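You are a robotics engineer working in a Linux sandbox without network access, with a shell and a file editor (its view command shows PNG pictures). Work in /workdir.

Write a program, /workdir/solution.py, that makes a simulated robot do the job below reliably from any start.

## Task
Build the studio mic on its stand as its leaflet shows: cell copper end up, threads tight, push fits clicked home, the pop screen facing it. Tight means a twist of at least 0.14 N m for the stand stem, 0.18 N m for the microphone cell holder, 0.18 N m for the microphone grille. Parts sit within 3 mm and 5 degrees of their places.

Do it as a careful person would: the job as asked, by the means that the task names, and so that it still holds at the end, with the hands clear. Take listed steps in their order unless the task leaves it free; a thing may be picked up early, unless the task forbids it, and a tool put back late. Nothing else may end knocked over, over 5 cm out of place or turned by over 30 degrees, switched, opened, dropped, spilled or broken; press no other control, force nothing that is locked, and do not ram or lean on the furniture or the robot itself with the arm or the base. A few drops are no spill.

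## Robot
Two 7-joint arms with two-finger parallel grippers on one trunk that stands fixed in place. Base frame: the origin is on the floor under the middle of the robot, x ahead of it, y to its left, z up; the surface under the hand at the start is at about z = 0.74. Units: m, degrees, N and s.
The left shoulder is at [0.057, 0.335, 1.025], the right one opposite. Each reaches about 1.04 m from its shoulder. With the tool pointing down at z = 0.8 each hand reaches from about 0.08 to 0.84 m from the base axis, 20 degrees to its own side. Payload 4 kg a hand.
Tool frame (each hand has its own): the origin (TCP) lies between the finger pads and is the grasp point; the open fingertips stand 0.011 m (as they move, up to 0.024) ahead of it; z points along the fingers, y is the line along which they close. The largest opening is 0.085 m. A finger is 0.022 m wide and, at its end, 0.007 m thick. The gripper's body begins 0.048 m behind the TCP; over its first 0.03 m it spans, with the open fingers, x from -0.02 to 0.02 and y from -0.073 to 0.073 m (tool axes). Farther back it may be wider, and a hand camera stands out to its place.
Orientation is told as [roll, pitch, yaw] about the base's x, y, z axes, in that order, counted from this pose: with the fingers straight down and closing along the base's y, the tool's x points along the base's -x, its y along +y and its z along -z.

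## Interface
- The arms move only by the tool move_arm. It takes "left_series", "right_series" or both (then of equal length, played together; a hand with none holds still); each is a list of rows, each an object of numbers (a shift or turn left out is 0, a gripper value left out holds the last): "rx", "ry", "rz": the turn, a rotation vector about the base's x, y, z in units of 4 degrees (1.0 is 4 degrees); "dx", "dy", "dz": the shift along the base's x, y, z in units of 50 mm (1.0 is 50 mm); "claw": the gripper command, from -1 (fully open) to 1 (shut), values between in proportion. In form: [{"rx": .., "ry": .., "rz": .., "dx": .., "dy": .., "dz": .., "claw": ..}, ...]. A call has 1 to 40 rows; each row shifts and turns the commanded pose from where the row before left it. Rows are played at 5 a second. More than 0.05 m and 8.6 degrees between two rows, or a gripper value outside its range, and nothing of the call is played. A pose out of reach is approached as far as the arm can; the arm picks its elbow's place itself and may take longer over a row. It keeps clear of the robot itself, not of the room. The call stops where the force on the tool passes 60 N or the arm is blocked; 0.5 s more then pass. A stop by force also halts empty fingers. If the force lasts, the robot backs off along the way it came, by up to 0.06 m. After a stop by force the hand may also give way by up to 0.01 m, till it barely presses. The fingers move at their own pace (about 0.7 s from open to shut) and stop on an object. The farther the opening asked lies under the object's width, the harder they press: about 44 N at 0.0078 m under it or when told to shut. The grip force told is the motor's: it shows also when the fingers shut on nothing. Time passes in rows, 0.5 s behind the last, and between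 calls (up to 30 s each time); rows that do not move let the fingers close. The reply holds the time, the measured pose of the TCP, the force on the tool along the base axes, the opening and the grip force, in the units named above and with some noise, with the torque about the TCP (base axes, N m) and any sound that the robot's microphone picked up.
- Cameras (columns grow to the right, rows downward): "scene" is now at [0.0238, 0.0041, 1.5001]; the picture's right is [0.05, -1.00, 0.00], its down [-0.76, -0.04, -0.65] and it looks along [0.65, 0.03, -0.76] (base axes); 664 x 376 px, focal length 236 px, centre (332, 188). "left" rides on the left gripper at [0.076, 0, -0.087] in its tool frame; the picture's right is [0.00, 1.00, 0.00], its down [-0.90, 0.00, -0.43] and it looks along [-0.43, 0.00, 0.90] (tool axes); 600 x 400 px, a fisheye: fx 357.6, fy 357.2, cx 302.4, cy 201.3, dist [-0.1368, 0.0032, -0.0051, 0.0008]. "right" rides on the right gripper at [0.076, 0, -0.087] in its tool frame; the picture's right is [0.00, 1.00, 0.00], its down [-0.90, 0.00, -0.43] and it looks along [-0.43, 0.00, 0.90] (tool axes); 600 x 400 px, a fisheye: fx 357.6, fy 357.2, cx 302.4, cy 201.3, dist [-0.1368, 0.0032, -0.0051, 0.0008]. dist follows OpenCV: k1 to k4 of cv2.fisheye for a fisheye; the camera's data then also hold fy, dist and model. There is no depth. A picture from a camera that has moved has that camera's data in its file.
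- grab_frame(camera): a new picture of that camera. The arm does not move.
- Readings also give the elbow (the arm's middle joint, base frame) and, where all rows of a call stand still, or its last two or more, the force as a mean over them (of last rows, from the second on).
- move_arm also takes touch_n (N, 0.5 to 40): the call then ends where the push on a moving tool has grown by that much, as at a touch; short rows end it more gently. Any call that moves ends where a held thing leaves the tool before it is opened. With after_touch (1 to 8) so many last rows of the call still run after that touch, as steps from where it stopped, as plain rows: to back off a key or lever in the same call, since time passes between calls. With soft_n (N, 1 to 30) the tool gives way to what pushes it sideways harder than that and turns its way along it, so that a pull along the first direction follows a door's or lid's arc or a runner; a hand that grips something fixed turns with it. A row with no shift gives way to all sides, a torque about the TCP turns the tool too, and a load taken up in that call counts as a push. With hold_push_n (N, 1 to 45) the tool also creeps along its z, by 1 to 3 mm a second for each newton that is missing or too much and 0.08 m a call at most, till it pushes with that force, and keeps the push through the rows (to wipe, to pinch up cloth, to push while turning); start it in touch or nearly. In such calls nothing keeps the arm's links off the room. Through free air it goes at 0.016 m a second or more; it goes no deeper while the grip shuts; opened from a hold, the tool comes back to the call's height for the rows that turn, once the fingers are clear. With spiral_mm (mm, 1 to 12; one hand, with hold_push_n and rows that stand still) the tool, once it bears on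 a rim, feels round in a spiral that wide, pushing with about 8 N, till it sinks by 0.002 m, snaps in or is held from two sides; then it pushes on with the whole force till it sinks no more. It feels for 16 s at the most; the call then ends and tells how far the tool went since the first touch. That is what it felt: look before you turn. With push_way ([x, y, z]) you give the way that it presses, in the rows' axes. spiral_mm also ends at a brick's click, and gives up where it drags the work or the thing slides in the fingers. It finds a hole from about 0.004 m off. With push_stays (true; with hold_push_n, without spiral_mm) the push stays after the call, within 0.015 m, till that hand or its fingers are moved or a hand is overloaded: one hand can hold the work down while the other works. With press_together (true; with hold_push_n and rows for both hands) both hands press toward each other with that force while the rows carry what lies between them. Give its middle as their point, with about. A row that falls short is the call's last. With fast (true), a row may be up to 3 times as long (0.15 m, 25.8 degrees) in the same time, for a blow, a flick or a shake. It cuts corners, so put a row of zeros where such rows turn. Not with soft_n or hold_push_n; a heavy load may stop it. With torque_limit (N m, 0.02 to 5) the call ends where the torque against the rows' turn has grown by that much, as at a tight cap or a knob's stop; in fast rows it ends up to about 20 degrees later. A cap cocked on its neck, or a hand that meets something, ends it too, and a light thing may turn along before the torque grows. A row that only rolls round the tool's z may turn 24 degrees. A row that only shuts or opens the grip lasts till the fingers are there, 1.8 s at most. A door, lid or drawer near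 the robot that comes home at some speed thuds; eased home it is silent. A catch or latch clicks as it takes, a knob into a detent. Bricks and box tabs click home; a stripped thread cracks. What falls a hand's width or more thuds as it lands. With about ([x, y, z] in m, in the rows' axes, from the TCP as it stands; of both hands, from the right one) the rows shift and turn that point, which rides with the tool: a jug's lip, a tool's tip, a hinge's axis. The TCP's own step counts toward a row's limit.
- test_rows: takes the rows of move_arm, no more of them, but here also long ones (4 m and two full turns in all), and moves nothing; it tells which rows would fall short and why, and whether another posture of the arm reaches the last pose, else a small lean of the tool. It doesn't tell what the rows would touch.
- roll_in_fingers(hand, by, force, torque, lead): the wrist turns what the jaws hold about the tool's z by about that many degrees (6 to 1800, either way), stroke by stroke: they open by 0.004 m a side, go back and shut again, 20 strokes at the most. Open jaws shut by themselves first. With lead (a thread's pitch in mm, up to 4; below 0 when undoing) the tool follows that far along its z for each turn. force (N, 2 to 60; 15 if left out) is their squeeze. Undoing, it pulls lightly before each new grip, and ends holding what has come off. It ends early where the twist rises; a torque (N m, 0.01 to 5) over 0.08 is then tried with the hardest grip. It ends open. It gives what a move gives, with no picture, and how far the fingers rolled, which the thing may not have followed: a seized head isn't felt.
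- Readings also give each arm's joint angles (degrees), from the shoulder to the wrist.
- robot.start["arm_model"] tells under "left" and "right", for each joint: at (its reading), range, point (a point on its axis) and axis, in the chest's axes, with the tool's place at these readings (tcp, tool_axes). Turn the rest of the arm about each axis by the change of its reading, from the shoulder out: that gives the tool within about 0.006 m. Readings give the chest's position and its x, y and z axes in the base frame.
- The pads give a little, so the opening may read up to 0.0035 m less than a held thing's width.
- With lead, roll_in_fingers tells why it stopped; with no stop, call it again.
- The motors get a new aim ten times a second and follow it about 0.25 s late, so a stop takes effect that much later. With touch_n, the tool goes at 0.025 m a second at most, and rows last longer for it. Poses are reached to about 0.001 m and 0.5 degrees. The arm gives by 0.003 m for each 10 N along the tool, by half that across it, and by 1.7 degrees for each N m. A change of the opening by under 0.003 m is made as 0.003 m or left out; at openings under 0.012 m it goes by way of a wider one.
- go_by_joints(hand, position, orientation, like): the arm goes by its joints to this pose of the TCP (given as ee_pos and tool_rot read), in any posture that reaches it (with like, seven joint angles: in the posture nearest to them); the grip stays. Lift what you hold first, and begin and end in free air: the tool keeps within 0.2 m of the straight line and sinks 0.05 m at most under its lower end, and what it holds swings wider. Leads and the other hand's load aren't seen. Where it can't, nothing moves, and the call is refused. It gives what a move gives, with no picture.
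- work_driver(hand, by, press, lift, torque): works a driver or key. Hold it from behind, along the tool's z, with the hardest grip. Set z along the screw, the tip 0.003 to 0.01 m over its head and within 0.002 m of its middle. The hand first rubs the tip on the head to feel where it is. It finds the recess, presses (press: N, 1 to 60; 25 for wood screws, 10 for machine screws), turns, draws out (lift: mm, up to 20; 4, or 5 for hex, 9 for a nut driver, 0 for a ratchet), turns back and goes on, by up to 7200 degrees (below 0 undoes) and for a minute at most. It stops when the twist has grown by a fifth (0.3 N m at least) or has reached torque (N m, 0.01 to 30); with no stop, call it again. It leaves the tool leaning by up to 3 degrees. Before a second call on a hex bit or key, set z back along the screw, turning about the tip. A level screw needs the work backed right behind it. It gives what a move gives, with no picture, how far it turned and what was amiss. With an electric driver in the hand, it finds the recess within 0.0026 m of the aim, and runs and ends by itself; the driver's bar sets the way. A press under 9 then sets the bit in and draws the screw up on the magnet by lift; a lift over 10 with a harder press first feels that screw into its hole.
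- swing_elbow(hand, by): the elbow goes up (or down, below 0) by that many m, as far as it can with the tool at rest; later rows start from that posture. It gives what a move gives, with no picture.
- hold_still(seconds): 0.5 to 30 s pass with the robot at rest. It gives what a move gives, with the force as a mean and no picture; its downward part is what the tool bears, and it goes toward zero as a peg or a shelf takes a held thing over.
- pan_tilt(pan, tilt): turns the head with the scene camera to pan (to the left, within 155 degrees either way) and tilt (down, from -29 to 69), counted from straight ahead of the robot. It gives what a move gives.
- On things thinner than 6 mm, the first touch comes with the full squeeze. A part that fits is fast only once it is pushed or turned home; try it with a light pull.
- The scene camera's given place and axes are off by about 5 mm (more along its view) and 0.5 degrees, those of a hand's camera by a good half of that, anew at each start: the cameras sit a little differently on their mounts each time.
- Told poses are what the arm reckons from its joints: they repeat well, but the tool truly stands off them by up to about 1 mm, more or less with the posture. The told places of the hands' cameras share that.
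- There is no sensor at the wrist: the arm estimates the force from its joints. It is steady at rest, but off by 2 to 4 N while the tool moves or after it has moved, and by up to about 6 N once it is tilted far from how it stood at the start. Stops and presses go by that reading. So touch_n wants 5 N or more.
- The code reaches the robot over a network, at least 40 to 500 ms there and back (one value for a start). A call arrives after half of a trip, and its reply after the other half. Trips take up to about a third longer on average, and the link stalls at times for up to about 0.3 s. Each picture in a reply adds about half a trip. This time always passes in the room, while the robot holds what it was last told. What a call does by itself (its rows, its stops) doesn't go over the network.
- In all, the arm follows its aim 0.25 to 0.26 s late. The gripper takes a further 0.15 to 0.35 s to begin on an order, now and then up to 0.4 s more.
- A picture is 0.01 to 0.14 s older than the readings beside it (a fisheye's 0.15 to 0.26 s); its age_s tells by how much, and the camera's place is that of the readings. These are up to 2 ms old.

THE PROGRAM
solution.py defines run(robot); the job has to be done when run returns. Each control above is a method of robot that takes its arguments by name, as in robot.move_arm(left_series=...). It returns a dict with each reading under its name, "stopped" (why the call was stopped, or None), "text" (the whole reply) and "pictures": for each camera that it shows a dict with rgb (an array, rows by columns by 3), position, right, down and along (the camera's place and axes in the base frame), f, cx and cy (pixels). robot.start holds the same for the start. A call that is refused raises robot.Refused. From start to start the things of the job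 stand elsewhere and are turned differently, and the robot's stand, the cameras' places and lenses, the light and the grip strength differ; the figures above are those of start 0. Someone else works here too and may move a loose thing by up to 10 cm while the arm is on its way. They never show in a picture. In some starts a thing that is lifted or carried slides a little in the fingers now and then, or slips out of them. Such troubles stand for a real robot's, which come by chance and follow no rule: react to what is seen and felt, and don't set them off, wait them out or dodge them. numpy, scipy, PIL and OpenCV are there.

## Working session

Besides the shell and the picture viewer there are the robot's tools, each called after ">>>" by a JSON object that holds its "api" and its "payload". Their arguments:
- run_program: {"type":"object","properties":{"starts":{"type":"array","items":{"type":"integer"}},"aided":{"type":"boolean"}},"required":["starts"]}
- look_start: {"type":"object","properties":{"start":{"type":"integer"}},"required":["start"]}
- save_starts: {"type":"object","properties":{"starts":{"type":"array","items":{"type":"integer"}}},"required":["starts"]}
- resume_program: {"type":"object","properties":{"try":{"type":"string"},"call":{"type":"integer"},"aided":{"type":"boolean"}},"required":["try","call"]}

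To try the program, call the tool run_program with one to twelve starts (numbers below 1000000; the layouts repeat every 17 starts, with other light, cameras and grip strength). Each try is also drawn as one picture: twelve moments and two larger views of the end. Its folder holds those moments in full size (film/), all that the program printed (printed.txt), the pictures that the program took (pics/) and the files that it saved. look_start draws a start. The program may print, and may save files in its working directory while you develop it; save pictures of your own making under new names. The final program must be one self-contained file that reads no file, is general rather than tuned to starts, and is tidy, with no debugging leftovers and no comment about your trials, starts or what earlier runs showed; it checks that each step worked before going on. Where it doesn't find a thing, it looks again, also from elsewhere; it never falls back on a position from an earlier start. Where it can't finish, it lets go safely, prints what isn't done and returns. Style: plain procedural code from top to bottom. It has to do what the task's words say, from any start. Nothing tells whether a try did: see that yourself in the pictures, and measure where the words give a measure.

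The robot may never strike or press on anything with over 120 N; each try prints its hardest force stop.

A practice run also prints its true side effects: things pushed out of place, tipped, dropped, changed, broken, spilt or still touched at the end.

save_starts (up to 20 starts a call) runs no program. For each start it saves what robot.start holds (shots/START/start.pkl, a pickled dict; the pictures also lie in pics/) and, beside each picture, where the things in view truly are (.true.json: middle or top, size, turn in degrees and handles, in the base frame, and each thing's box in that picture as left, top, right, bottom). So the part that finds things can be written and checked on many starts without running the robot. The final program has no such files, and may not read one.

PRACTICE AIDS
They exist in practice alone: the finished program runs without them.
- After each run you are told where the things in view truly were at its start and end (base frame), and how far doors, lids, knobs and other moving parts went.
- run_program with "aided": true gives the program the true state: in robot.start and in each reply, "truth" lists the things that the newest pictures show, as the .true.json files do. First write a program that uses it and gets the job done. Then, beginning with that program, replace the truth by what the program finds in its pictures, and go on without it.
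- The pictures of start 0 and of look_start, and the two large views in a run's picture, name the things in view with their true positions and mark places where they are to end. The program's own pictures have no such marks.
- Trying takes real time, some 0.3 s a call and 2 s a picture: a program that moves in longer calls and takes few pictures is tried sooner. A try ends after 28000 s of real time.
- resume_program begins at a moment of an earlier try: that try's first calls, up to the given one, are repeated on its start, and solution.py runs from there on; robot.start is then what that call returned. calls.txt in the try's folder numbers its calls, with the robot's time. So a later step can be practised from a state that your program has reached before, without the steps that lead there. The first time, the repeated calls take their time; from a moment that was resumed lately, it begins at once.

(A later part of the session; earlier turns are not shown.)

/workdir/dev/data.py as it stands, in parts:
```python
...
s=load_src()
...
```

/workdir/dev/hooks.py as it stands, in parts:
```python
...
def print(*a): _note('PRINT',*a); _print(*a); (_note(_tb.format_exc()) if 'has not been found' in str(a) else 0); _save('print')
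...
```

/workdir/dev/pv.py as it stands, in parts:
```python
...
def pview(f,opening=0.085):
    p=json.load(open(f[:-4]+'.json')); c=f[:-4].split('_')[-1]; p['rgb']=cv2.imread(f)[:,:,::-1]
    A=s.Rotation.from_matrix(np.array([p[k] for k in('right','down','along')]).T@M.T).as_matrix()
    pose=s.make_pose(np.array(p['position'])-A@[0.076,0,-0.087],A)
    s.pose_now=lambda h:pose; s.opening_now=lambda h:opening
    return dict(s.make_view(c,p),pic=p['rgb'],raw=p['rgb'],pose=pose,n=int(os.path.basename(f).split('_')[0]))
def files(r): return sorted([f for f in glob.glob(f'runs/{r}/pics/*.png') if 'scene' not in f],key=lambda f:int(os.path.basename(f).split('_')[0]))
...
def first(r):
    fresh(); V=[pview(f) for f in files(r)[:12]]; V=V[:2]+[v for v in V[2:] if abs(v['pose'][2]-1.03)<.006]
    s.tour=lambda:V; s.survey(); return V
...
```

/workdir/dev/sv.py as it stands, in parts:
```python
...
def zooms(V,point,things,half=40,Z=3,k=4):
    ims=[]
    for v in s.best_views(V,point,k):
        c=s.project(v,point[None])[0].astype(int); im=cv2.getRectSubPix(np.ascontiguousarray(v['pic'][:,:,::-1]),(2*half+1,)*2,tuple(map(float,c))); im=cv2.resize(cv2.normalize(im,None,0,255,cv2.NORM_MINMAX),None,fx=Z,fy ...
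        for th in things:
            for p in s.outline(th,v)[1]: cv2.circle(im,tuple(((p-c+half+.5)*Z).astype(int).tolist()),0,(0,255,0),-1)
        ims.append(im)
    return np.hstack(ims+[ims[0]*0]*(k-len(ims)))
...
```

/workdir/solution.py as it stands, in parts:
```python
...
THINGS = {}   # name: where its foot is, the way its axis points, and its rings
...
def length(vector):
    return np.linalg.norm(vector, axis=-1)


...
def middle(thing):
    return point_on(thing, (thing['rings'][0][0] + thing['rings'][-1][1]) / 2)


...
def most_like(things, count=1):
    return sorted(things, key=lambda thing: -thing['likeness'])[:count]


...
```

>>> {"api": "run_program", "payload": {"starts": [169,172,173,175,178,181]}}

```text
start 169: the program ran to its end; ended at 2646 s after 1264 calls; force stops 0; side effects: none; picture: runs/082_start169/film.png
truly, at the start (base frame, m): microphone stand base middle [0.604, -0.014, 0.755], turned 81.0 degrees; brass spacer middle [0.608, 0.312, 0.744], turned -135.0 degrees; orange rubber damper middle [0.495, 0.0, 0.744], turned -5.0 degrees; copper-topped cell middle [0.742, -0.061, 0.765], turned 42.0 degrees; red trim ring middle [0.434, -0.034, 0.744], turned -101.0 degrees; yellow foam liner middle [0.56, 0.235, 0.754], turned -107.0 degrees; stand stem middle [0.731, -0.127, 0.753], turned -12.0 degrees; microphone cell holder middle [0.425, 0.216, 0.761], turned 175.0 degrees; blue microphone sleeve middle [0.623, 0.139, 0.761], turned -101.0 degrees; microphone preamplifier middle [0.485, 0.068, 0.759], turned -70.0 degrees; microphone capsule middle [0.564, -0.119, 0.751], turned 24.0 degrees; microphone grille middle [0.724, 0.007, 0.763], turned -16.0 degrees; pop screen middle [0.725, 0.164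, 0.855], turned -101.0 degrees; brass thumb nut middle [0.595, -0.463, 0.895], turned -90.0 degrees
truly, at the end (base frame, m): microphone stand base middle [0.588, 0.023, 0.755], turned 80.0 degrees; brass spacer middle [0.588, 0.022, 0.784], turned -166.0 degrees; orange rubber damper middle [0.588, 0.023, 0.792], turned -11.0 degrees; red trim ring middle [0.588, 0.023, 0.89], turned 97.0 degrees; stand stem middle [0.588, 0.023, 0.782], turned 112.0 degrees; microphone cell holder middle [0.588, 0.023, 0.826], turned -89.0 degrees; blue microphone sleeve middle [0.588, 0.023, 0.847], turned -65.0 degrees; microphone preamplifier middle [0.588, 0.023, 0.893], turned -116.0 degrees; microphone grille middle [0.588, 0.023, 0.918], turned -30.0 degrees; pop screen middle [0.633, 0.015, 0.861], turned -102.0 degrees; brass thumb nut middle [0.595, -0.463, 0.895], turned -90.0 degrees; valve guard middle [0.595, -0.56, 0.881], turned -90.0 degrees; valve middle [0.595, -0.51, 0.828], turned -90.0 degrees; valve middle [0.595, -0.56, 0.828], turned -90.0 degrees; brass thumb nut middle [0.595, -0.657, 0.895], turned -90.0 degrees; valve middle [0.595, -0.61, 0.828], turned -90.0 degrees
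a push fit has popped under the grille
grille: the right hand has no free way
screen: the screen has slid in the fingers
the microphone is built

start 172: the program ran to its end; ended at 1991 s after 1022 calls; force stops 0; side effects: none; picture: runs/082_start172/film.png
truly, at the start (base frame, m): microphone stand base middle [0.624, 0.016, 0.755], turned -90.0 degrees; brass spacer middle [0.461, -0.047, 0.744], turned -5.0 degrees; orange rubber damper middle [0.511, 0.143, 0.744], turned -3.0 degrees; copper-topped cell middle [0.432, 0.187, 0.765], turned -107.0 degrees; red trim ring middle [0.623, 0.148, 0.744], turned 6.0 degrees; yellow foam liner middle [0.624, -0.13, 0.754], turned 5.0 degrees; stand stem middle [0.413, -0.232, 0.753], turned -98.0 degrees; microphone cell holder middle [0.522, 0.007, 0.761], turned -90.0 degrees; blue microphone sleeve middle [0.532, -0.225, 0.761], turned -164.0 degrees; microphone preamplifier middle [0.606, 0.274, 0.759], turned 96.0 degrees; microphone capsule middle [0.675, -0.118, 0.751], turned -68.0 degrees; microphone grille middle [0.654, -0.228, 0.763], turned 65.0 degrees; pop screen middle [0.702, 0.25, 0.855], turned -84.0 degrees
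truly, at the end (base frame, m): microphone stand base middle [0.613, 0.008, 0.755], turned -92.0 degrees; red trim ring middle [0.613, 0.008, 0.89], turned 133.0 degrees; microphone cell holder middle [0.613, 0.008, 0.826], turned -3.0 degrees; blue microphone sleeve middle [0.613, 0.008, 0.847], turned 69.0 degrees; microphone preamplifier middle [0.614, 0.008, 0.893], turned -12.0 degrees; microphone grille middle [0.614, 0.008, 0.918], turned -3.0 degrees; pop screen middle [0.567, 0.01, 0.861], turned 89.0 degrees; brass thumb nut middle [0.595, -0.463, 0.895], turned -90.0 degrees; valve guard middle [0.595, -0.56, 0.881], turned -90.0 degrees; valve middle [0.595, -0.51, 0.828], turned -90.0 degrees; valve middle [0.595, -0.56, 0.828], turned -90.0 degrees; brass thumb nut middle [0.595, -0.657, 0.895], turned -90.0 degrees; valve middle [0.595, -0.61, 0.828], turned -90.0 degrees; valve amplifier volume knob middle [0.55, -0.648, 0.767], turned to 0.0 degrees (shut -135.0, open 135.0); valve amplifier middle [0.627, -0.56, 0.82], turned -90.0 degrees
truly, parts that move: valve amplifier volume knob turns from -135 (shut) to 135 (open) degrees: 0 at the start, 0 to 0 on the way, 0 at the end
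stem: the fingers did not get hold of the stem
sleeve: it slipped out of the fingers
the microphone is built

start 173: the program ran to its end; ended at 2181 s after 1126 calls; force stops 0; side effects: none; picture: runs/082_start173/film.png
truly, at the start (base frame, m): microphone stand base middle [0.667, 0.016, 0.755], turned -75.0 degrees; brass spacer middle [0.416, 0.175, 0.744], turned 70.0 degrees; orange rubber damper middle [0.541, -0.035, 0.744], turned -160.0 degrees; copper-topped cell middle [0.427, 0.087, 0.765], turned 103.0 degrees; red trim ring middle [0.375, 0.095, 0.744], turned 0.0 degrees; yellow foam liner middle [0.66, -0.223, 0.754], turned 71.0 degrees; stand stem middle [0.639, -0.126, 0.753], turned -149.0 degrees; microphone cell holder middle [0.533, 0.122, 0.761], turned -170.0 degrees; blue microphone sleeve middle [0.427, 0.02, 0.761], turned 169.0 degrees; microphone preamplifier middle [0.523, 0.266, 0.759], turned -170.0 degrees; microphone capsule middle [0.544, -0.136, 0.751], turned 172.0 degrees; microphone grille middle [0.574, -0.231, 0.763], turned -32.0 degrees; pop screen middle [0.643, 0.26, 0.855], turned -89.0 degrees; brass thumb nut middle [0.595, -0.463, 0.895], turned -90.0 degrees
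truly, at the end (base frame, m): microphone stand base middle [0.612, 0.007, 0.755], turned -77.0 degrees; orange rubber damper middle [0.612, 0.007, 0.792], turned -147.0 degrees; copper-topped cell middle [0.613, 0.006, 0.846], turned 163.0 degrees; red trim ring middle [0.375, 0.095, 0.744], turned 0.0 degrees; yellow foam liner middle [0.66, -0.223, 0.754], turned 71.0 degrees; stand stem middle [0.612, 0.007, 0.782], turned 61.0 degrees; microphone cell holder middle [0.612, 0.007, 0.826], turned 47.0 degrees; blue microphone sleeve middle [0.473, -0.03, 0.773], turned -99.0 degrees; microphone preamplifier middle [0.408, -0.117, 0.758], turned 84.0 degrees; microphone capsule middle [0.544, -0.136, 0.751], turned 172.0 degrees; microphone grille middle [0.574, -0.231, 0.763], turned -32.0 degrees; pop screen middle [0.643, 0.26, 0.855], turned -89.0 degrees; brass thumb nut middle [0.595, -0.463, 0.895], turned -90.0 degrees; valve guard middle [0.595, -0.56, 0.881], turned -90.0 degrees; valve middle [0.595, -0.51, 0.828], turned -90.0 degrees; valve middle [0.595, -0.56, 0.828], turned -90.0 degrees
base: the fingers did not get hold of the damper
sleeve: it slipped out of the fingers
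sleeve: the preamp is not where it was
sleeve: the 'preamp' has not been found
sleeve: the 'preamp' has not been found
sleeve: the 'preamp' has not been found
sleeve: the 'preamp' has not been found
sleeve: the 'preamp' has not been found
sleeve: the 'preamp' has not been found
sleeve: the 'preamp' has not been found
sleeve: the 'preamp' has not been found
not fitted: sleeve, preamp, capsule, ring, liner, grille, screen

start 175: the program ran to its end; ended at 1833 s after 1039 calls; force stops 0; side effects: none; picture: runs/082_start175/film.png
truly, at the start (base frame, m): microphone stand base middle [0.647, 0.007, 0.755], turned -83.0 degrees; brass spacer middle [0.449, 0.089, 0.744], turned 121.0 degrees; orange rubber damper middle [0.489, 0.018, 0.744], turned -100.0 degrees; copper-topped cell middle [0.492, 0.05, 0.765], turned -71.0 degrees; red trim ring middle [0.472, 0.163, 0.744], turned -97.0 degrees; yellow foam liner middle [0.491, -0.049, 0.754], turned -35.0 degrees; stand stem middle [0.527, -0.143, 0.753], turned -132.0 degrees; microphone cell holder middle [0.602, 0.314, 0.761], turned -170.0 degrees; blue microphone sleeve middle [0.531, -0.273, 0.761], turned 39.0 degrees; microphone preamplifier middle [0.511, 0.271, 0.759], turned -10.0 degrees; microphone capsule middle [0.706, -0.093, 0.751], turned -78.0 degrees; microphone grille middle [0.408, -0.123, 0.763], turned -1.0 degrees; pop screen middle [0.69, 0.206, 0.855], turned -95.0 degrees; peg board middle [0.688, 0.181, 0.754], turned -95.0 degrees; brass thumb nut middle [0.595, -0.463, 0.895], turned -90.0 degrees
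truly, at the end (base frame, m): microphone stand base middle [0.618, 0.001, 0.755], turned -78.0 degrees; red trim ring middle [0.617, 0.001, 0.89], turned 38.0 degrees; stand stem middle [0.618, 0.001, 0.782], turned -38.0 degrees; microphone cell holder middle [0.618, 0.001, 0.826], turned 35.0 degrees; blue microphone sleeve middle [0.618, 0.001, 0.847], turned 89.0 degrees; microphone preamplifier middle [0.618, 0.001, 0.893], turned 140.0 degrees; microphone grille middle [0.618, 0.001, 0.918], turned -49.0 degrees; pop screen middle [0.572, -0.008, 0.861], turned 102.0 degrees; brass thumb nut middle [0.595, -0.463, 0.895], turned -90.0 degrees; valve guard middle [0.595, -0.56, 0.881], turned -90.0 degrees; valve middle [0.595, -0.51, 0.828], turned -90.0 degrees; valve middle [0.595, -0.56, 0.828], turned -90.0 degrees; brass thumb nut middle [0.595, -0.657, 0.895], turned -90.0 degrees; valve middle [0.595, -0.61, 0.828], turned -90.0 degrees; valve amplifier volume knob middle [0.55, -0.648, 0.767], turned to 0.0 degrees (shut -135.0, open 135.0); valve amplifier middle [0.627, -0.56, 0.82], turned -90.0 degrees
truly, parts that move: valve amplifier volume knob turns from -135 (shut) to 135 (open) degrees: 0 at the start, 0 to 0 on the way, 0 at the end
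sleeve: the fingers did not get hold of the sleeve
a push fit has popped under the grille
the microphone is built

start 178: the program ran to its end; ended at 1744 s after 874 calls; force stops 0; side effects: none; picture: runs/082_start178/film.png
truly, at the start (base frame, m): microphone stand base middle [0.432, -0.208, 0.755], turned 107.0 degrees; brass spacer middle [0.66, 0.005, 0.744], turned 14.0 degrees; orange rubber damper middle [0.543, -0.046, 0.744], turned 75.0 degrees; copper-topped cell middle [0.536, 0.133, 0.765], turned -96.0 degrees; red trim ring middle [0.471, 0.054, 0.744], turned -137.0 degrees; yellow foam liner middle [0.717, -0.004, 0.754], turned 36.0 degrees; stand stem middle [0.751, -0.091, 0.753], turned 104.0 degrees; microphone cell holder middle [0.427, 0.19, 0.761], turned 40.0 degrees; blue microphone sleeve middle [0.62, 0.143, 0.761], turned -46.0 degrees; microphone preamplifier middle [0.575, 0.231, 0.759], turned 30.0 degrees; microphone capsule middle [0.62, -0.109, 0.751], turned 40.0 degrees; microphone grille middle [0.698, -0.245, 0.763], turned -143.0 degrees; pop screen middle [0.726, 0.223, 0.855], turned -80.0 degrees; brass thumb nut middle [0.645, -0.463, 0.895], turned -90.0 degrees; valve middle [0.645, -0.51, 0.828], turned -90.0 degrees; orange tray middle [0.727, -0.35, 0.754], turned -90.0 degrees
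truly, at the end (base frame, m): microphone stand base middle [0.419, -0.189, 0.755], turned 104.0 degrees; orange rubber damper middle [0.42, -0.188, 0.792], turned 52.0 degrees; red trim ring middle [0.419, -0.189, 0.89], turned 75.0 degrees; stand stem middle [0.419, -0.189, 0.782], turned -145.0 degrees; microphone cell holder middle [0.419, -0.189, 0.826], turned 172.0 degrees; blue microphone sleeve middle [0.419, -0.189, 0.847], turned 18.0 degrees; microphone preamplifier middle [0.419, -0.189, 0.894], turned -72.0 degrees; microphone grille middle [0.419, -0.189, 0.918], turned -114.0 degrees; pop screen middle [0.464, -0.178, 0.861], turned -77.0 degrees; brass thumb nut middle [0.645, -0.463, 0.895], turned -90.0 degrees; valve guard middle [0.645, -0.56, 0.881], turned -90.0 degrees; valve middle [0.645, -0.51, 0.828], turned -90.0 degrees; valve middle [0.645, -0.56, 0.828], turned -90.0 degrees; brass thumb nut middle [0.645, -0.657, 0.895], turned -90.0 degrees; valve middle [0.645, -0.61, 0.828], turned -90.0 degrees
damper: the fingers did not get hold of the damper
the microphone is built

start 181: the program ran to its end; ended at 2210 s after 1184 calls; force stops 0; side effects: none; picture: runs/082_start181/film.png
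truly, at the start (base frame, m): microphone stand base middle [0.628, -0.008, 0.755], turned -83.0 degrees; brass spacer middle [0.484, 0.108, 0.744], turned 118.0 degrees; orange rubber damper middle [0.404, 0.008, 0.744], turned 67.0 degrees; copper-topped cell middle [0.757, 0.184, 0.765], turned -91.0 degrees; red trim ring middle [0.51, -0.122, 0.744], turned 118.0 degrees; yellow foam liner middle [0.738, 0.078, 0.754], turned 83.0 degrees; stand stem middle [0.658, -0.151, 0.753], turned 114.0 degrees; microphone cell holder middle [0.505, -0.017, 0.761], turned 7.0 degrees; blue microphone sleeve middle [0.577, 0.121, 0.761], turned -114.0 degrees; microphone preamplifier middle [0.465, 0.191, 0.759], turned -161.0 degrees; microphone capsule middle [0.712, -0.214, 0.751], turned -51.0 degrees; microphone grille middle [0.563, -0.288, 0.763], turned 11.0 degrees; pop screen middle [0.707, 0.205, 0.855], turned -90.0 degrees; peg board middle [0.707, 0.18, 0.754], turned -90.0 degrees; brass thumb nut middle [0.595, -0.463, 0.895], turned -90.0 degrees
truly, at the end (base frame, m): 
sleeve: it slipped out of the fingers
sleeve: the fingers did not get hold of the preamp
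sleeve: the 'preamp' has not been found
sleeve: the fingers did not get hold of the preamp
sleeve: the fingers did not get hold of the preamp
sleeve: the fingers did not get hold of the preamp
sleeve: the preamp is not where it was
sleeve: the preamp is not where it was
sleeve: the preamp is not where it was
sleeve: the fingers did not get hold of the preamp
not fitted: sleeve, preamp, capsule, ring, liner, grille, screen
```

```bash
cd /workdir; cp solution.py good_082.py.txt; cat > /tmp/q.py <<'E'
import sys; sys.path.insert(0,'dev')
from pv import *
from sv import zooms
r='082_start173'; first(r); F=files(r); V=[pview(f) for f in F[-10:]]
print([v['n'] for v in V]); P=np.array([.408,-.117,.758])
s.THINGS.pop('preamp'); s.THINGS.pop('sleeve'); [s.THINGS.pop(n) for n in('stem','spacer','damper','holder','cell')]; s.THINGS['base']['foot'][:2]=.612,.007
pickle.dump((V,s.THINGS,s.MOUNT,s.ROOM),open('/tmp/p173.pkl','wb'))
for f in (s.at_rest,s.astray):
    for G in f('preamp',V,s.WORK_AREA):
        G=[g for g in s.most_like(G,2) if s.length(s.middle(g)-P)<.03]
        if G: print(f.__name__,[(round(float(g['likeness']),2),np.round(s.middle(g)*1e3).tolist(),np.round(g['axis'],2).tolist()) for g in G]); best=G[0]
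cv2.imwrite('v/a.png',np.vstack([zooms(V,P,[],35,3,5),zooms(V,P,[best],35,3,5)]))
E
python3 /tmp/q.py
```

```text
[1143, 1146, 1151, 1157, 1161, 1168, 1171, 1176, 1181, 1184]
astray [(0.43, [406.0, -114.0, 760.0], [0.78, -0.35, -0.52]), (0.41, [400.0, -112.0, 759.0], [-0.57, -0.76, -0.32])]
astray [(0.41, [401.0, -112.0, 760.0], [-0.58, -0.73, -0.37]), (0.38, [408.0, -115.0, 766.0], [-0.77, -0.55, -0.32])]
```

View /workdir/v/a.png

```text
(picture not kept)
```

```bash
cd /workdir; python3 dev/pl.py 082_start181 440 1400 | tr -d ' '; sed -n '/^def grips/,/^def free_spot/p' src/f_plan.py
```

```text
449l[460,4,871,38,-39,45];461l[466,188,856,0,0,-20];482l[466,189,777,0,1,-20];537l[483,251,848,-17,5,74];554l[420,-79,852,9,-34,15];557l[418,-79,860,10,-38,15];571r[437,-79,856,8,39,20];695r[435,-77,851,5,19,14];704r[378,42,856,0,1,15];717l[385,48,857,-26,30,8];785l[377,30,845,51,-19,70];853l[377,27,845,51,-19,70];914l[367,36,850,9,-2,20];928l[373,-12,855,34,-10,-105];932l[363,52,860,25,-25,-135];946l[384,76,853,-31,19,42];1002l[349,38,853,29,-23,36];1015l[369,7,855,30,-18,-120];1029l[377,29,859,-40,3,53];1085l[377,-1,843,47,-27,60];1103l[368,-13,853,25,-25,-135];1119l[379,5,858,-38,13,39];1181r[366,-36,845,42,35,130];def grips(name, thing, slants):
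    """Options for gripping a part across its axis; slant is the axis's angle from the tool's toward the camera."""
    options = []
    axis, floors = thing['axis'], {max(solid_points(thing, 4)[:, 2].min(), TABLE): 0}
    if name != 'base' and length(middle(thing) - THINGS['base']['foot']) < 0.1:
        floors.setdefault(TABLE + PLATE, 3)
    for slant, cost in slants.items():
        cosine, sine = towards(slant)[:2]
        corner = 8 * abs(cosine) + 11 * abs(sine)
        height = (19.5 if name == 'base' else PARTS[name]['hold']) + corner
        if abs(slant) >= 40:
            height = min(height, 0.65 * thing['rings'][-1][1])
        width = 2 * MM * max(ring[2] for ring in thing['rings'] if ring[1] > height - corner)
        for roll in range(0, 360, 10):
            y = thing_axes(thing) @ towards(roll)
            axes = np.array([cosine * np.cross(axis, y) + sine * axis, y, sine * np.cross(axis, y) - cosine * axis]).T
            if axes[2, 2] > -0.49 or abs(y[2]) > 0.55:
                continue
            position = point_on(thing, height) - axes[:, 2] * (fingertip(width) - 8 * MM)
            for spare, floor, hand in itertools.product((18 * MM, 8 * MM), floors, SIDE):
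                lowest = position[2] - abs(axes[2]) @ [11 * MM, (width + spare) / 2 + 8 * MM, fingertip(width)]
                lift = max(0, floor + 1.4 * MM - lowest)
                if lift < 9 * MM:
                    options.append(dict(hand=hand, width=width, opening=width + spare,
                                        pose=make_pose(position + UP * lift, axes),
                                        cost=cost + floors[floor] + 4 * abs(y[2]) + (spare < 10 * MM)))
    for option in options:
        hand, pose = option['hand'], option['pose']
        away = pose[:3] - SHOULDER[hand]
        option['cost'] += 3 * length(away) + abs(wrap(pose[5] - bearing(away))) / 300
    return options


def carried(thing, turn, shift):
    ways = {key: turn @ thing[key] for key in ('axis', 'face') if key in thing}
    return dict(thing, foot=turn @ thing['foot'] + shift, **ways)


def placed(thing, pose):
    """A thing that is given in the tool frame, in the base frame."""
    return carried(thing, tool_axes(pose), pose[:3])


def in_tool(thing, pose):
    return carried(thing, tool_axes(pose).T, -pose[:3] @ tool_axes(pose))


def free_spot(name, hand, held, width, standing, near):
```

View /workdir/v/a.png

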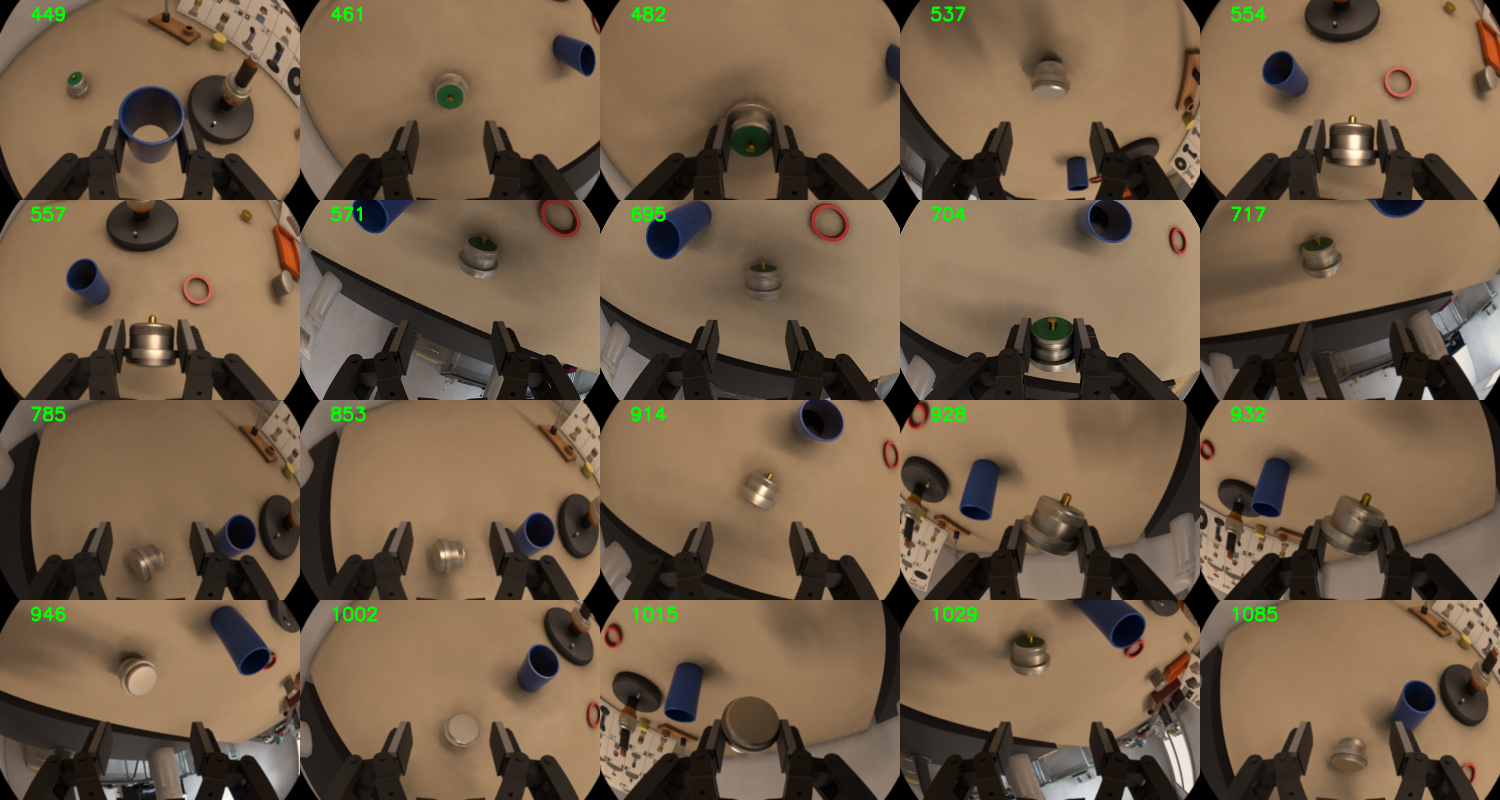

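```bash
cd /workdir; ls; wc -l src/*.py; cat src/*.py | cmp - solution.py && echo same; ls runs | tail -20
```

```text
dev
ex.sh
f.sh
good_078.py.txt
good_082.py.txt
lg.sh
mk.sh
nt.sh
pics
pre.sh
rs.sh
runs
shots
solution.py
src
start0
tile.py
tr.py
v
  102 src/a_head.py
   86 src/b_geometry.py
   76 src/c_motion.py
  257 src/d_vision.py
  301 src/e_find.py
  212 src/f_plan.py
  285 src/g_handle.py
  499 src/h_job.py
 1818 total
same
074_start158
075_start158
076_start158
077_start158
078_start162
078_start163
078_start165
078_start166
078_start167
078_start168
079_start167
079_start168
080_start167
081_start167
082_start169
082_start172
082_start173
082_start175
082_start178
082_start181
```

```bash
cd /workdir; cat src/a_head.py src/b_geometry.py src/c_motion.py
```

```text
"""Builds the studio microphone on its stand, part by part in the order of its leaflet.

Every part is a stack of rings round one axis. The hand cameras find these shapes on the table, a
hand stands the part up and takes it from above, lines it up with the stand in one picture and
sets it on by touch. Lengths are in metres and angles in degrees, but in the tables, which are in mm.
"""
import itertools
import re

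import cv2
import numpy as np
from scipy import ndimage
from scipy.spatial.transform import Rotation

MM = 1e-3
UP = np.array([0.0, 0.0, 1.0])
FLAT = np.array([1.0, 1.0, 0.0])
TABLE = 0.74

SIDE = {'left': 1, 'right': -1}
SHOULDER = {hand: np.array([0.06, 0.33 * side, 1.025]) for hand, side in SIDE.items()}
UPPER_ARM, FOREARM, WRIST = 0.4208, 0.3143, 0.3096

NOW = {}      # the robot and its newest readings
THINGS = {}   # name: where its foot is, the way its axis points, and its rings
MOUNT = {}    # camera: how far it sits off its given place (mm) and axes (degrees)

# Rings from the foot up: from, to, radius, bore (below 0: open at the bottom only), colour.
RINGS = {
    'base': ((0, 15, 62, 0, 'dark'), (15, 18, 58, 0, 'dark'), (18, 28, 3.7, 0, 'metal')),
    'pin': ((6, 13, 2.8, 0, 'metal'),),
    'stem': ((0, 22, 13, -4, 'dark'), (22, 48, 3.7, 0, 'metal')),
    'spacer': ((0, 8, 15, 4.5, 'gold'),),
    'damper': ((0, 8, 19, 4.5, 'orange'),),
    'holder': ((0, 18, 21, -3.5, 'metal'), (18, 24, 18.3, 0, 'metal'), (24, 60, 10.3, 7.5, 'dark')),
    'cell': ((0, 33, 7, 0, 'dark'), (33, 48, 7, 0, 'copper'), (48, 49, 6.5, 0, 'metal')),
    'sleeve': ((0, 66, 21, 18.6, 'blue'),),
    'preamp': ((0, 5.5, 18, 0, 'metal'), (5.5, 11.5, 21, 0, 'metal'), (11.5, 29, 16.4, 0, 'metal'),
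               (29, 30.5, 14, 0, 'green'), (30.5, 37, 2.6, 0, 'gold')),
    'capsule': ((0, 9, 12.2, -2.8, 'metal'), (9, 22, 12.4, 0, 'gold')),
    'ring': ((0, 8, 21.5, 17, 'red'),),
    'liner': ((0, 29, 16, -13, 'yellow'),),
    'grille': ((0, 9, 21, -16.5, 'metal'), (9, 47, 21, 0, 'metal')),
    'screen': ((0, 20, 9, 0, 'dark'), (20, 130, 4, 0, 'metal')),
    'disc': ((-2.8, 2.8, 37.5, 0, 'dark'),),
    'fallen disc': ((-2.8, 2.8, 37, 0, 'dark'),),
}

BEVEL = 0.2

# The colour that gives a thing away, and the slopes of its axis at which it can rest.
LOOKS = {
    'base': ('dark', (90,)), 'damper': ('orange', (90, 0)), 'ring': ('red', (90, 0)),
    'preamp': ('green', (90, 28, -14, -62)), 'sleeve': ('blue', (90, 0)), 'liner': ('yellow', (90, 0, -90)),
    'disc': ('dark', (0,)), 'holder': ('dark', (90, 0, -14, -90)), 'stem': ('dark', (90, 0)), 'spacer': ('gold', (90,)),
    'capsule': ('gold', (90, 0, -90)), 'grille': ('metal', (90, 0, -90)), 'cell': ('dark', (90, 0, -90)),
    'fallen disc': ('dark', (90, 72, 50, 25, 0)),
}

# Logarithms of red over green and of blue over green, with the table's colour taken for white.
HUES = {'gold': (0.14, -0.7), 'yellow': (0.01, -0.38), 'orange': (0.57, -0.58), 'copper': (0.32, -0.33),
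        'red': (0.62, 0.03), 'blue': (-0.43, 0.65), 'green': (-0.66, -0.22)}
CUES = [*range(8), 'dark', 'metal', 'table', *HUES]
SURE, PLAIN = 0.55, 0.62                   # likeness from which a thing counts as seen, and as plain to see
STANDING = (5, 5, 0.01, 0.01, 0.01, 10)    # play of a thing on the table, in mm and degrees
LOOSE = (5, 5, 5, 8, 8, 8)                 # the same for a thing that may lean on another
GRIPPED = (0.7, 0.4, 0.01, 0.02, 0.02, 0.02)

# In the leaflet's order. seat: its foot above the table when home; hold: the fingertips above
# its foot; proud: how far above the seat it may stop when set on; feel: the opening at which
# the fingertips bear on its top; twist: N m for a thread.
PARTS = {
    'stem': dict(seat=18, hold=4, proud=7, feel=0, twist=0.25),
    'spacer': dict(seat=40, hold=2, proud=4, feel=16),
    'damper': dict(seat=48, hold=2, proud=4, feel=16),
    'holder': dict(seat=56, hold=3, proud=7, feel=13, twist=0.3),
    'cell': dict(seat=81, hold=38, proud=10, feel=0),
    'sleeve': dict(seat=74, hold=40, proud=3.7, feel=32, clicks=True),
    'preamp': dict(seat=134.5, hold=13, proud=3.5, feel=16, clicks=True),
    'capsule': dict(seat=165, hold=8, proud=3.5, feel=0, clicks=True),
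    'ring': dict(seat=146, hold=1.5, proud=19, feel=37),
    'liner': dict(seat=164, hold=16, proud=4, feel=0),
    'grille': dict(seat=154, hold=12, proud=5.5, feel=13, twist=0.28),
    'screen': dict(seat=18, hold=2),
}
TRIES = 10
PLATE = 18 * MM
PIN_CIRCLE = 46 * MM
RING_WIDTH = 43 * MM
DISC_HEIGHT = 169 * MM

WORK_AREA = ((0.26, 0.92), (-0.42, 0.46))
MAP_CORNER, MAP_CELL, MAP_SHAPE = np.array([0.26, -0.62]), 2.5 * MM, (300, 500)
MARGINS = (15 * MM, 7.5 * MM, 2.5 * MM)
PARK = {'left': np.array([0.33, 0.31, 1.08, 0, 0, -40]), 'right': np.array([0.33, -0.44, 1.08, 0, 0, 20])}
# For the left hand, and mirrored for the right one: x, y, lean and bearing.
VIEWPOINTS = ((0.46, 0.06, 0, -90), (0.64, 0.14, 0, -100), (0.7, 0.28, 15, -10), (0.62, 0.14, 0, 70),
              (0.47, 0.27, 0, 110))
QUARTER_TURNS = np.outer([90, -90, 60, -60], [0, 0, 0, 0, 0, 1])
BUILT = []    # the parts that are home
ROOM = {}     # heights and bulky things, on the map's cells
HELD = {}     # the hand, the name, and the thing in the tool frame


# ---------------------------------------------------------------- geometry

def length(vector):
    return np.linalg.norm(vector, axis=-1)


def unit(vector):
    return vector / np.maximum(length(vector), 1e-12)[..., None]


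def wrap(angle):
    return (angle + 180) % 360 - 180


def bearing(vector):
    return np.degrees(np.arctan2(vector[..., 1], vector[..., 0]))


def towards(angle):
    """The level unit vector with this bearing."""
    angle = np.radians(angle)
    return np.stack([np.cos(angle), np.sin(angle), 0 * angle], axis=-1)


def turned(rotation_vector):
    return Rotation.from_rotvec(rotation_vector, degrees=True).as_matrix()


def angle_between(a, b):
    return np.degrees(np.arccos(np.clip(a @ b, -1, 1)))


def tool_axes(pose):
    """A pose is x, y, z, the lean about x and y, and the bearing of the hand's camera side."""
    return turned(pose[..., 3:] * FLAT) @ turned(pose[..., 3:] * UP) * [1, -1, -1]


def make_pose(position, axes):
    lean = unit(np.cross(-UP, axes[:, 2])) * angle_between(-UP, axes[:, 2])
    return np.r_[position, lean[:2], bearing(turned(-lean) @ axes[:, 0])]


def unwound(hand, pose, roll=None):
    """The same pose, its bearing counted in the turn in which the wrist reaches it, or has this roll."""
    near = bearing(pose[:3] - SHOULDER[hand]) - (arm_posture(hand, pose[None])[2][2, 0] if roll is None else roll)
    return np.r_[pose[:5], near + wrap(pose[5] - near)]


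def shifted(pose, shift):
    return pose + np.r_[shift, 0, 0, 0]


def arm_posture(hand, poses):
    """Wrist, elbow and the three wrist angles at these poses, with the elbow as high as it goes."""
    axes = tool_axes(poses)
    wrist = poses[:, :3] - axes[:, :, 2] * WRIST - SHOULDER[hand]
    span, along = length(wrist)[:, None], unit(wrist)
    above = unit(UP - along * along[:, 2:])
    ahead = (UPPER_ARM ** 2 - FOREARM ** 2 + span ** 2) / (2 * span)
    elbow = along * ahead + above * np.sqrt(np.maximum(UPPER_ARM ** 2 - ahead ** 2, 0))
    forearm, hinge = unit(wrist - elbow), np.cross(above, along)
    local = np.stack([np.cross(hinge, forearm), hinge, forearm], axis=1) @ axes
    angles = np.degrees([np.arctan2(local[:, 1, 2], local[:, 0, 2]),
                         np.arccos(np.clip(local[:, 2, 2], -1, 1)),
                         np.arctan2(-local[:, 2, 1], local[:, 2, 0])])
    return wrist + SHOULDER[hand], elbow + SHOULDER[hand], angles


def fingertip(opening):
    """How far the fingertips stand ahead of the TCP."""
    return (23.5 - 12.5 * (max(opening - 0.02, 0) / 0.065) ** 2.2) * MM


def hand_boxes(opening):
    """Boxes in the tool frame, as ranges of x, y and z, that enclose the hand."""
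    gap, end = opening / 2 / MM, fingertip(opening) / MM
    wide = 61 + 0.3 * gap
    boxes = [((-half, half), (side * gap, side * (gap + thick)), (end - back - 19, end - back))
             for half, thick, back in ((11, 8, 0), (11, 15, 19), (18, 32, 38)) for side in (1, -1)]
    boxes += [((-20, 20), (side * 12, side * wide), (-95, end - 57)) for side in (1, -1)]
    boxes += [((-20, 20), (-12, 12), (-78, -48)), ((-54, 38), (-38, 38), (-125, -78)),
              ((62, 100), (-15, 15), (-112, -80)), ((38, 80), (-46, 46), (-168, -132)),
              ((-42, 42), (-42, 42), (-350, -125))]
    return np.array(boxes) * MM


# ---------------------------------------------------------------- moving the hands

def sounds():
    """The sounds of push fits in the last reply: they snap home and pop out."""
    return re.findall(r'\b(?:snap|pop)\b', ' '.join(re.findall('heard:.*', NOW['text'])))


def call(control, **arguments):
    """Runs one of the robot's controls and keeps its readings."""
    try:
        NOW.update(getattr(NOW['robot'], control)(**arguments))
    except NOW['robot'].Refused as refusal:
        raise RuntimeError(f'{control} was refused: {refusal}') from None
    for sound in sounds():
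        NOW['loose'] = sound == 'pop'
    if HELD and 'left the tool' in NOW['text']:
        HELD.clear()
        raise RuntimeError('it slipped out of the fingers')


def pose_now(hand):
    axes = Rotation.from_euler('xyz', NOW[hand + '_tool_rot'], degrees=True).as_matrix() * [-1, 1, -1]
    return unwound(hand, make_pose(NOW[hand + '_ee_pos'], axes), SIDE[hand] * NOW[hand + '_joint angles'][6])


def opening_now(hand):
    return NOW[hand + '_gripper_width']


def play(hand, poses, **options):
    """Plays the steps between these poses; tells whether the call was stopped."""
    axes = tool_axes(poses)
    turns = Rotation.from_matrix(axes[1:] @ axes[:-1].transpose(0, 2, 1)).as_rotvec(degrees=True)
    steps = np.c_[np.diff(poses[:, :3], axis=0) / 0.05, turns / 4]
    rows = [dict(zip(('dx', 'dy', 'dz', 'rx', 'ry', 'rz'), step)) for step in steps.tolist()]
    call('move_arm', **{hand + '_series': rows}, **options)
    return bool(NOW['stopped'])


def set_opening(hand, opening):
    call('move_arm', **{hand + '_series': [{'claw': float(np.clip(1 - opening / 0.0425, -1, 1))}]})


def keep_elbow_up(hand):
    """The elbow strays sideways while the wrist turns, and would meet what stands beside the table."""
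    stray = np.array(NOW[hand + '_elbow']) - arm_posture(hand, pose_now(hand)[None])[1][0]
    if length(stray) > 0.06 or stray[1] > 0.008 and NOW[hand + '_elbow'][1] > ROOM['wall'] - 0.15:
        call('swing_elbow', hand=hand, by=0.1)


def go_untwisted(hand, pose):
    """Goes by the joints to a pose near the shoulder, unwinding the first and third joint on the way."""
    call('go_by_joints', hand=hand, position=pose[:3].tolist(), orientation=[0, 0, float(wrap(pose[5] - 180))],
         like=[0, 0, 0, 100, 0, 80, float(NOW[hand + '_joint angles'][6])])
    if NOW['stopped']:
        raise RuntimeError(f'the {hand} arm was stopped: {NOW["stopped"]}')


def move(hand, goal):
    """Goes straight to a pose through free air, in pieces short enough to watch the elbow."""
    change = goal - pose_now(hand)
    pieces = max(length(change[:3]) / 0.5, length(change[3:5]) / 14, abs(change[5]) / 48, 0.1)
    if arm_posture(hand, np.linspace(goal - change, goal, 8))[1][:, 1].max() > ROOM['wall'] - 0.115:
        pieces *= 2.5
    for left in range(int(np.ceil(pieces)), 0, -1):
        start = pose_now(hand)
        change = (goal - start) / left
        rows = max(length(change[:3]) / 0.035, (length(change[3:5]) + abs(change[5])) / 8.2, 1)
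        if play(hand, np.linspace(start, start + change, int(np.ceil(rows)) + 1)):
            raise RuntimeError(f'the {hand} arm was stopped: {NOW["stopped"]}')
        keep_elbow_up(hand)
    miss = goal - pose_now(hand)
    if length(miss[:3]) > 6 * MM or length(miss[3:]) > 3:
        raise RuntimeError(f'the {hand} hand fell short of its aim')
```

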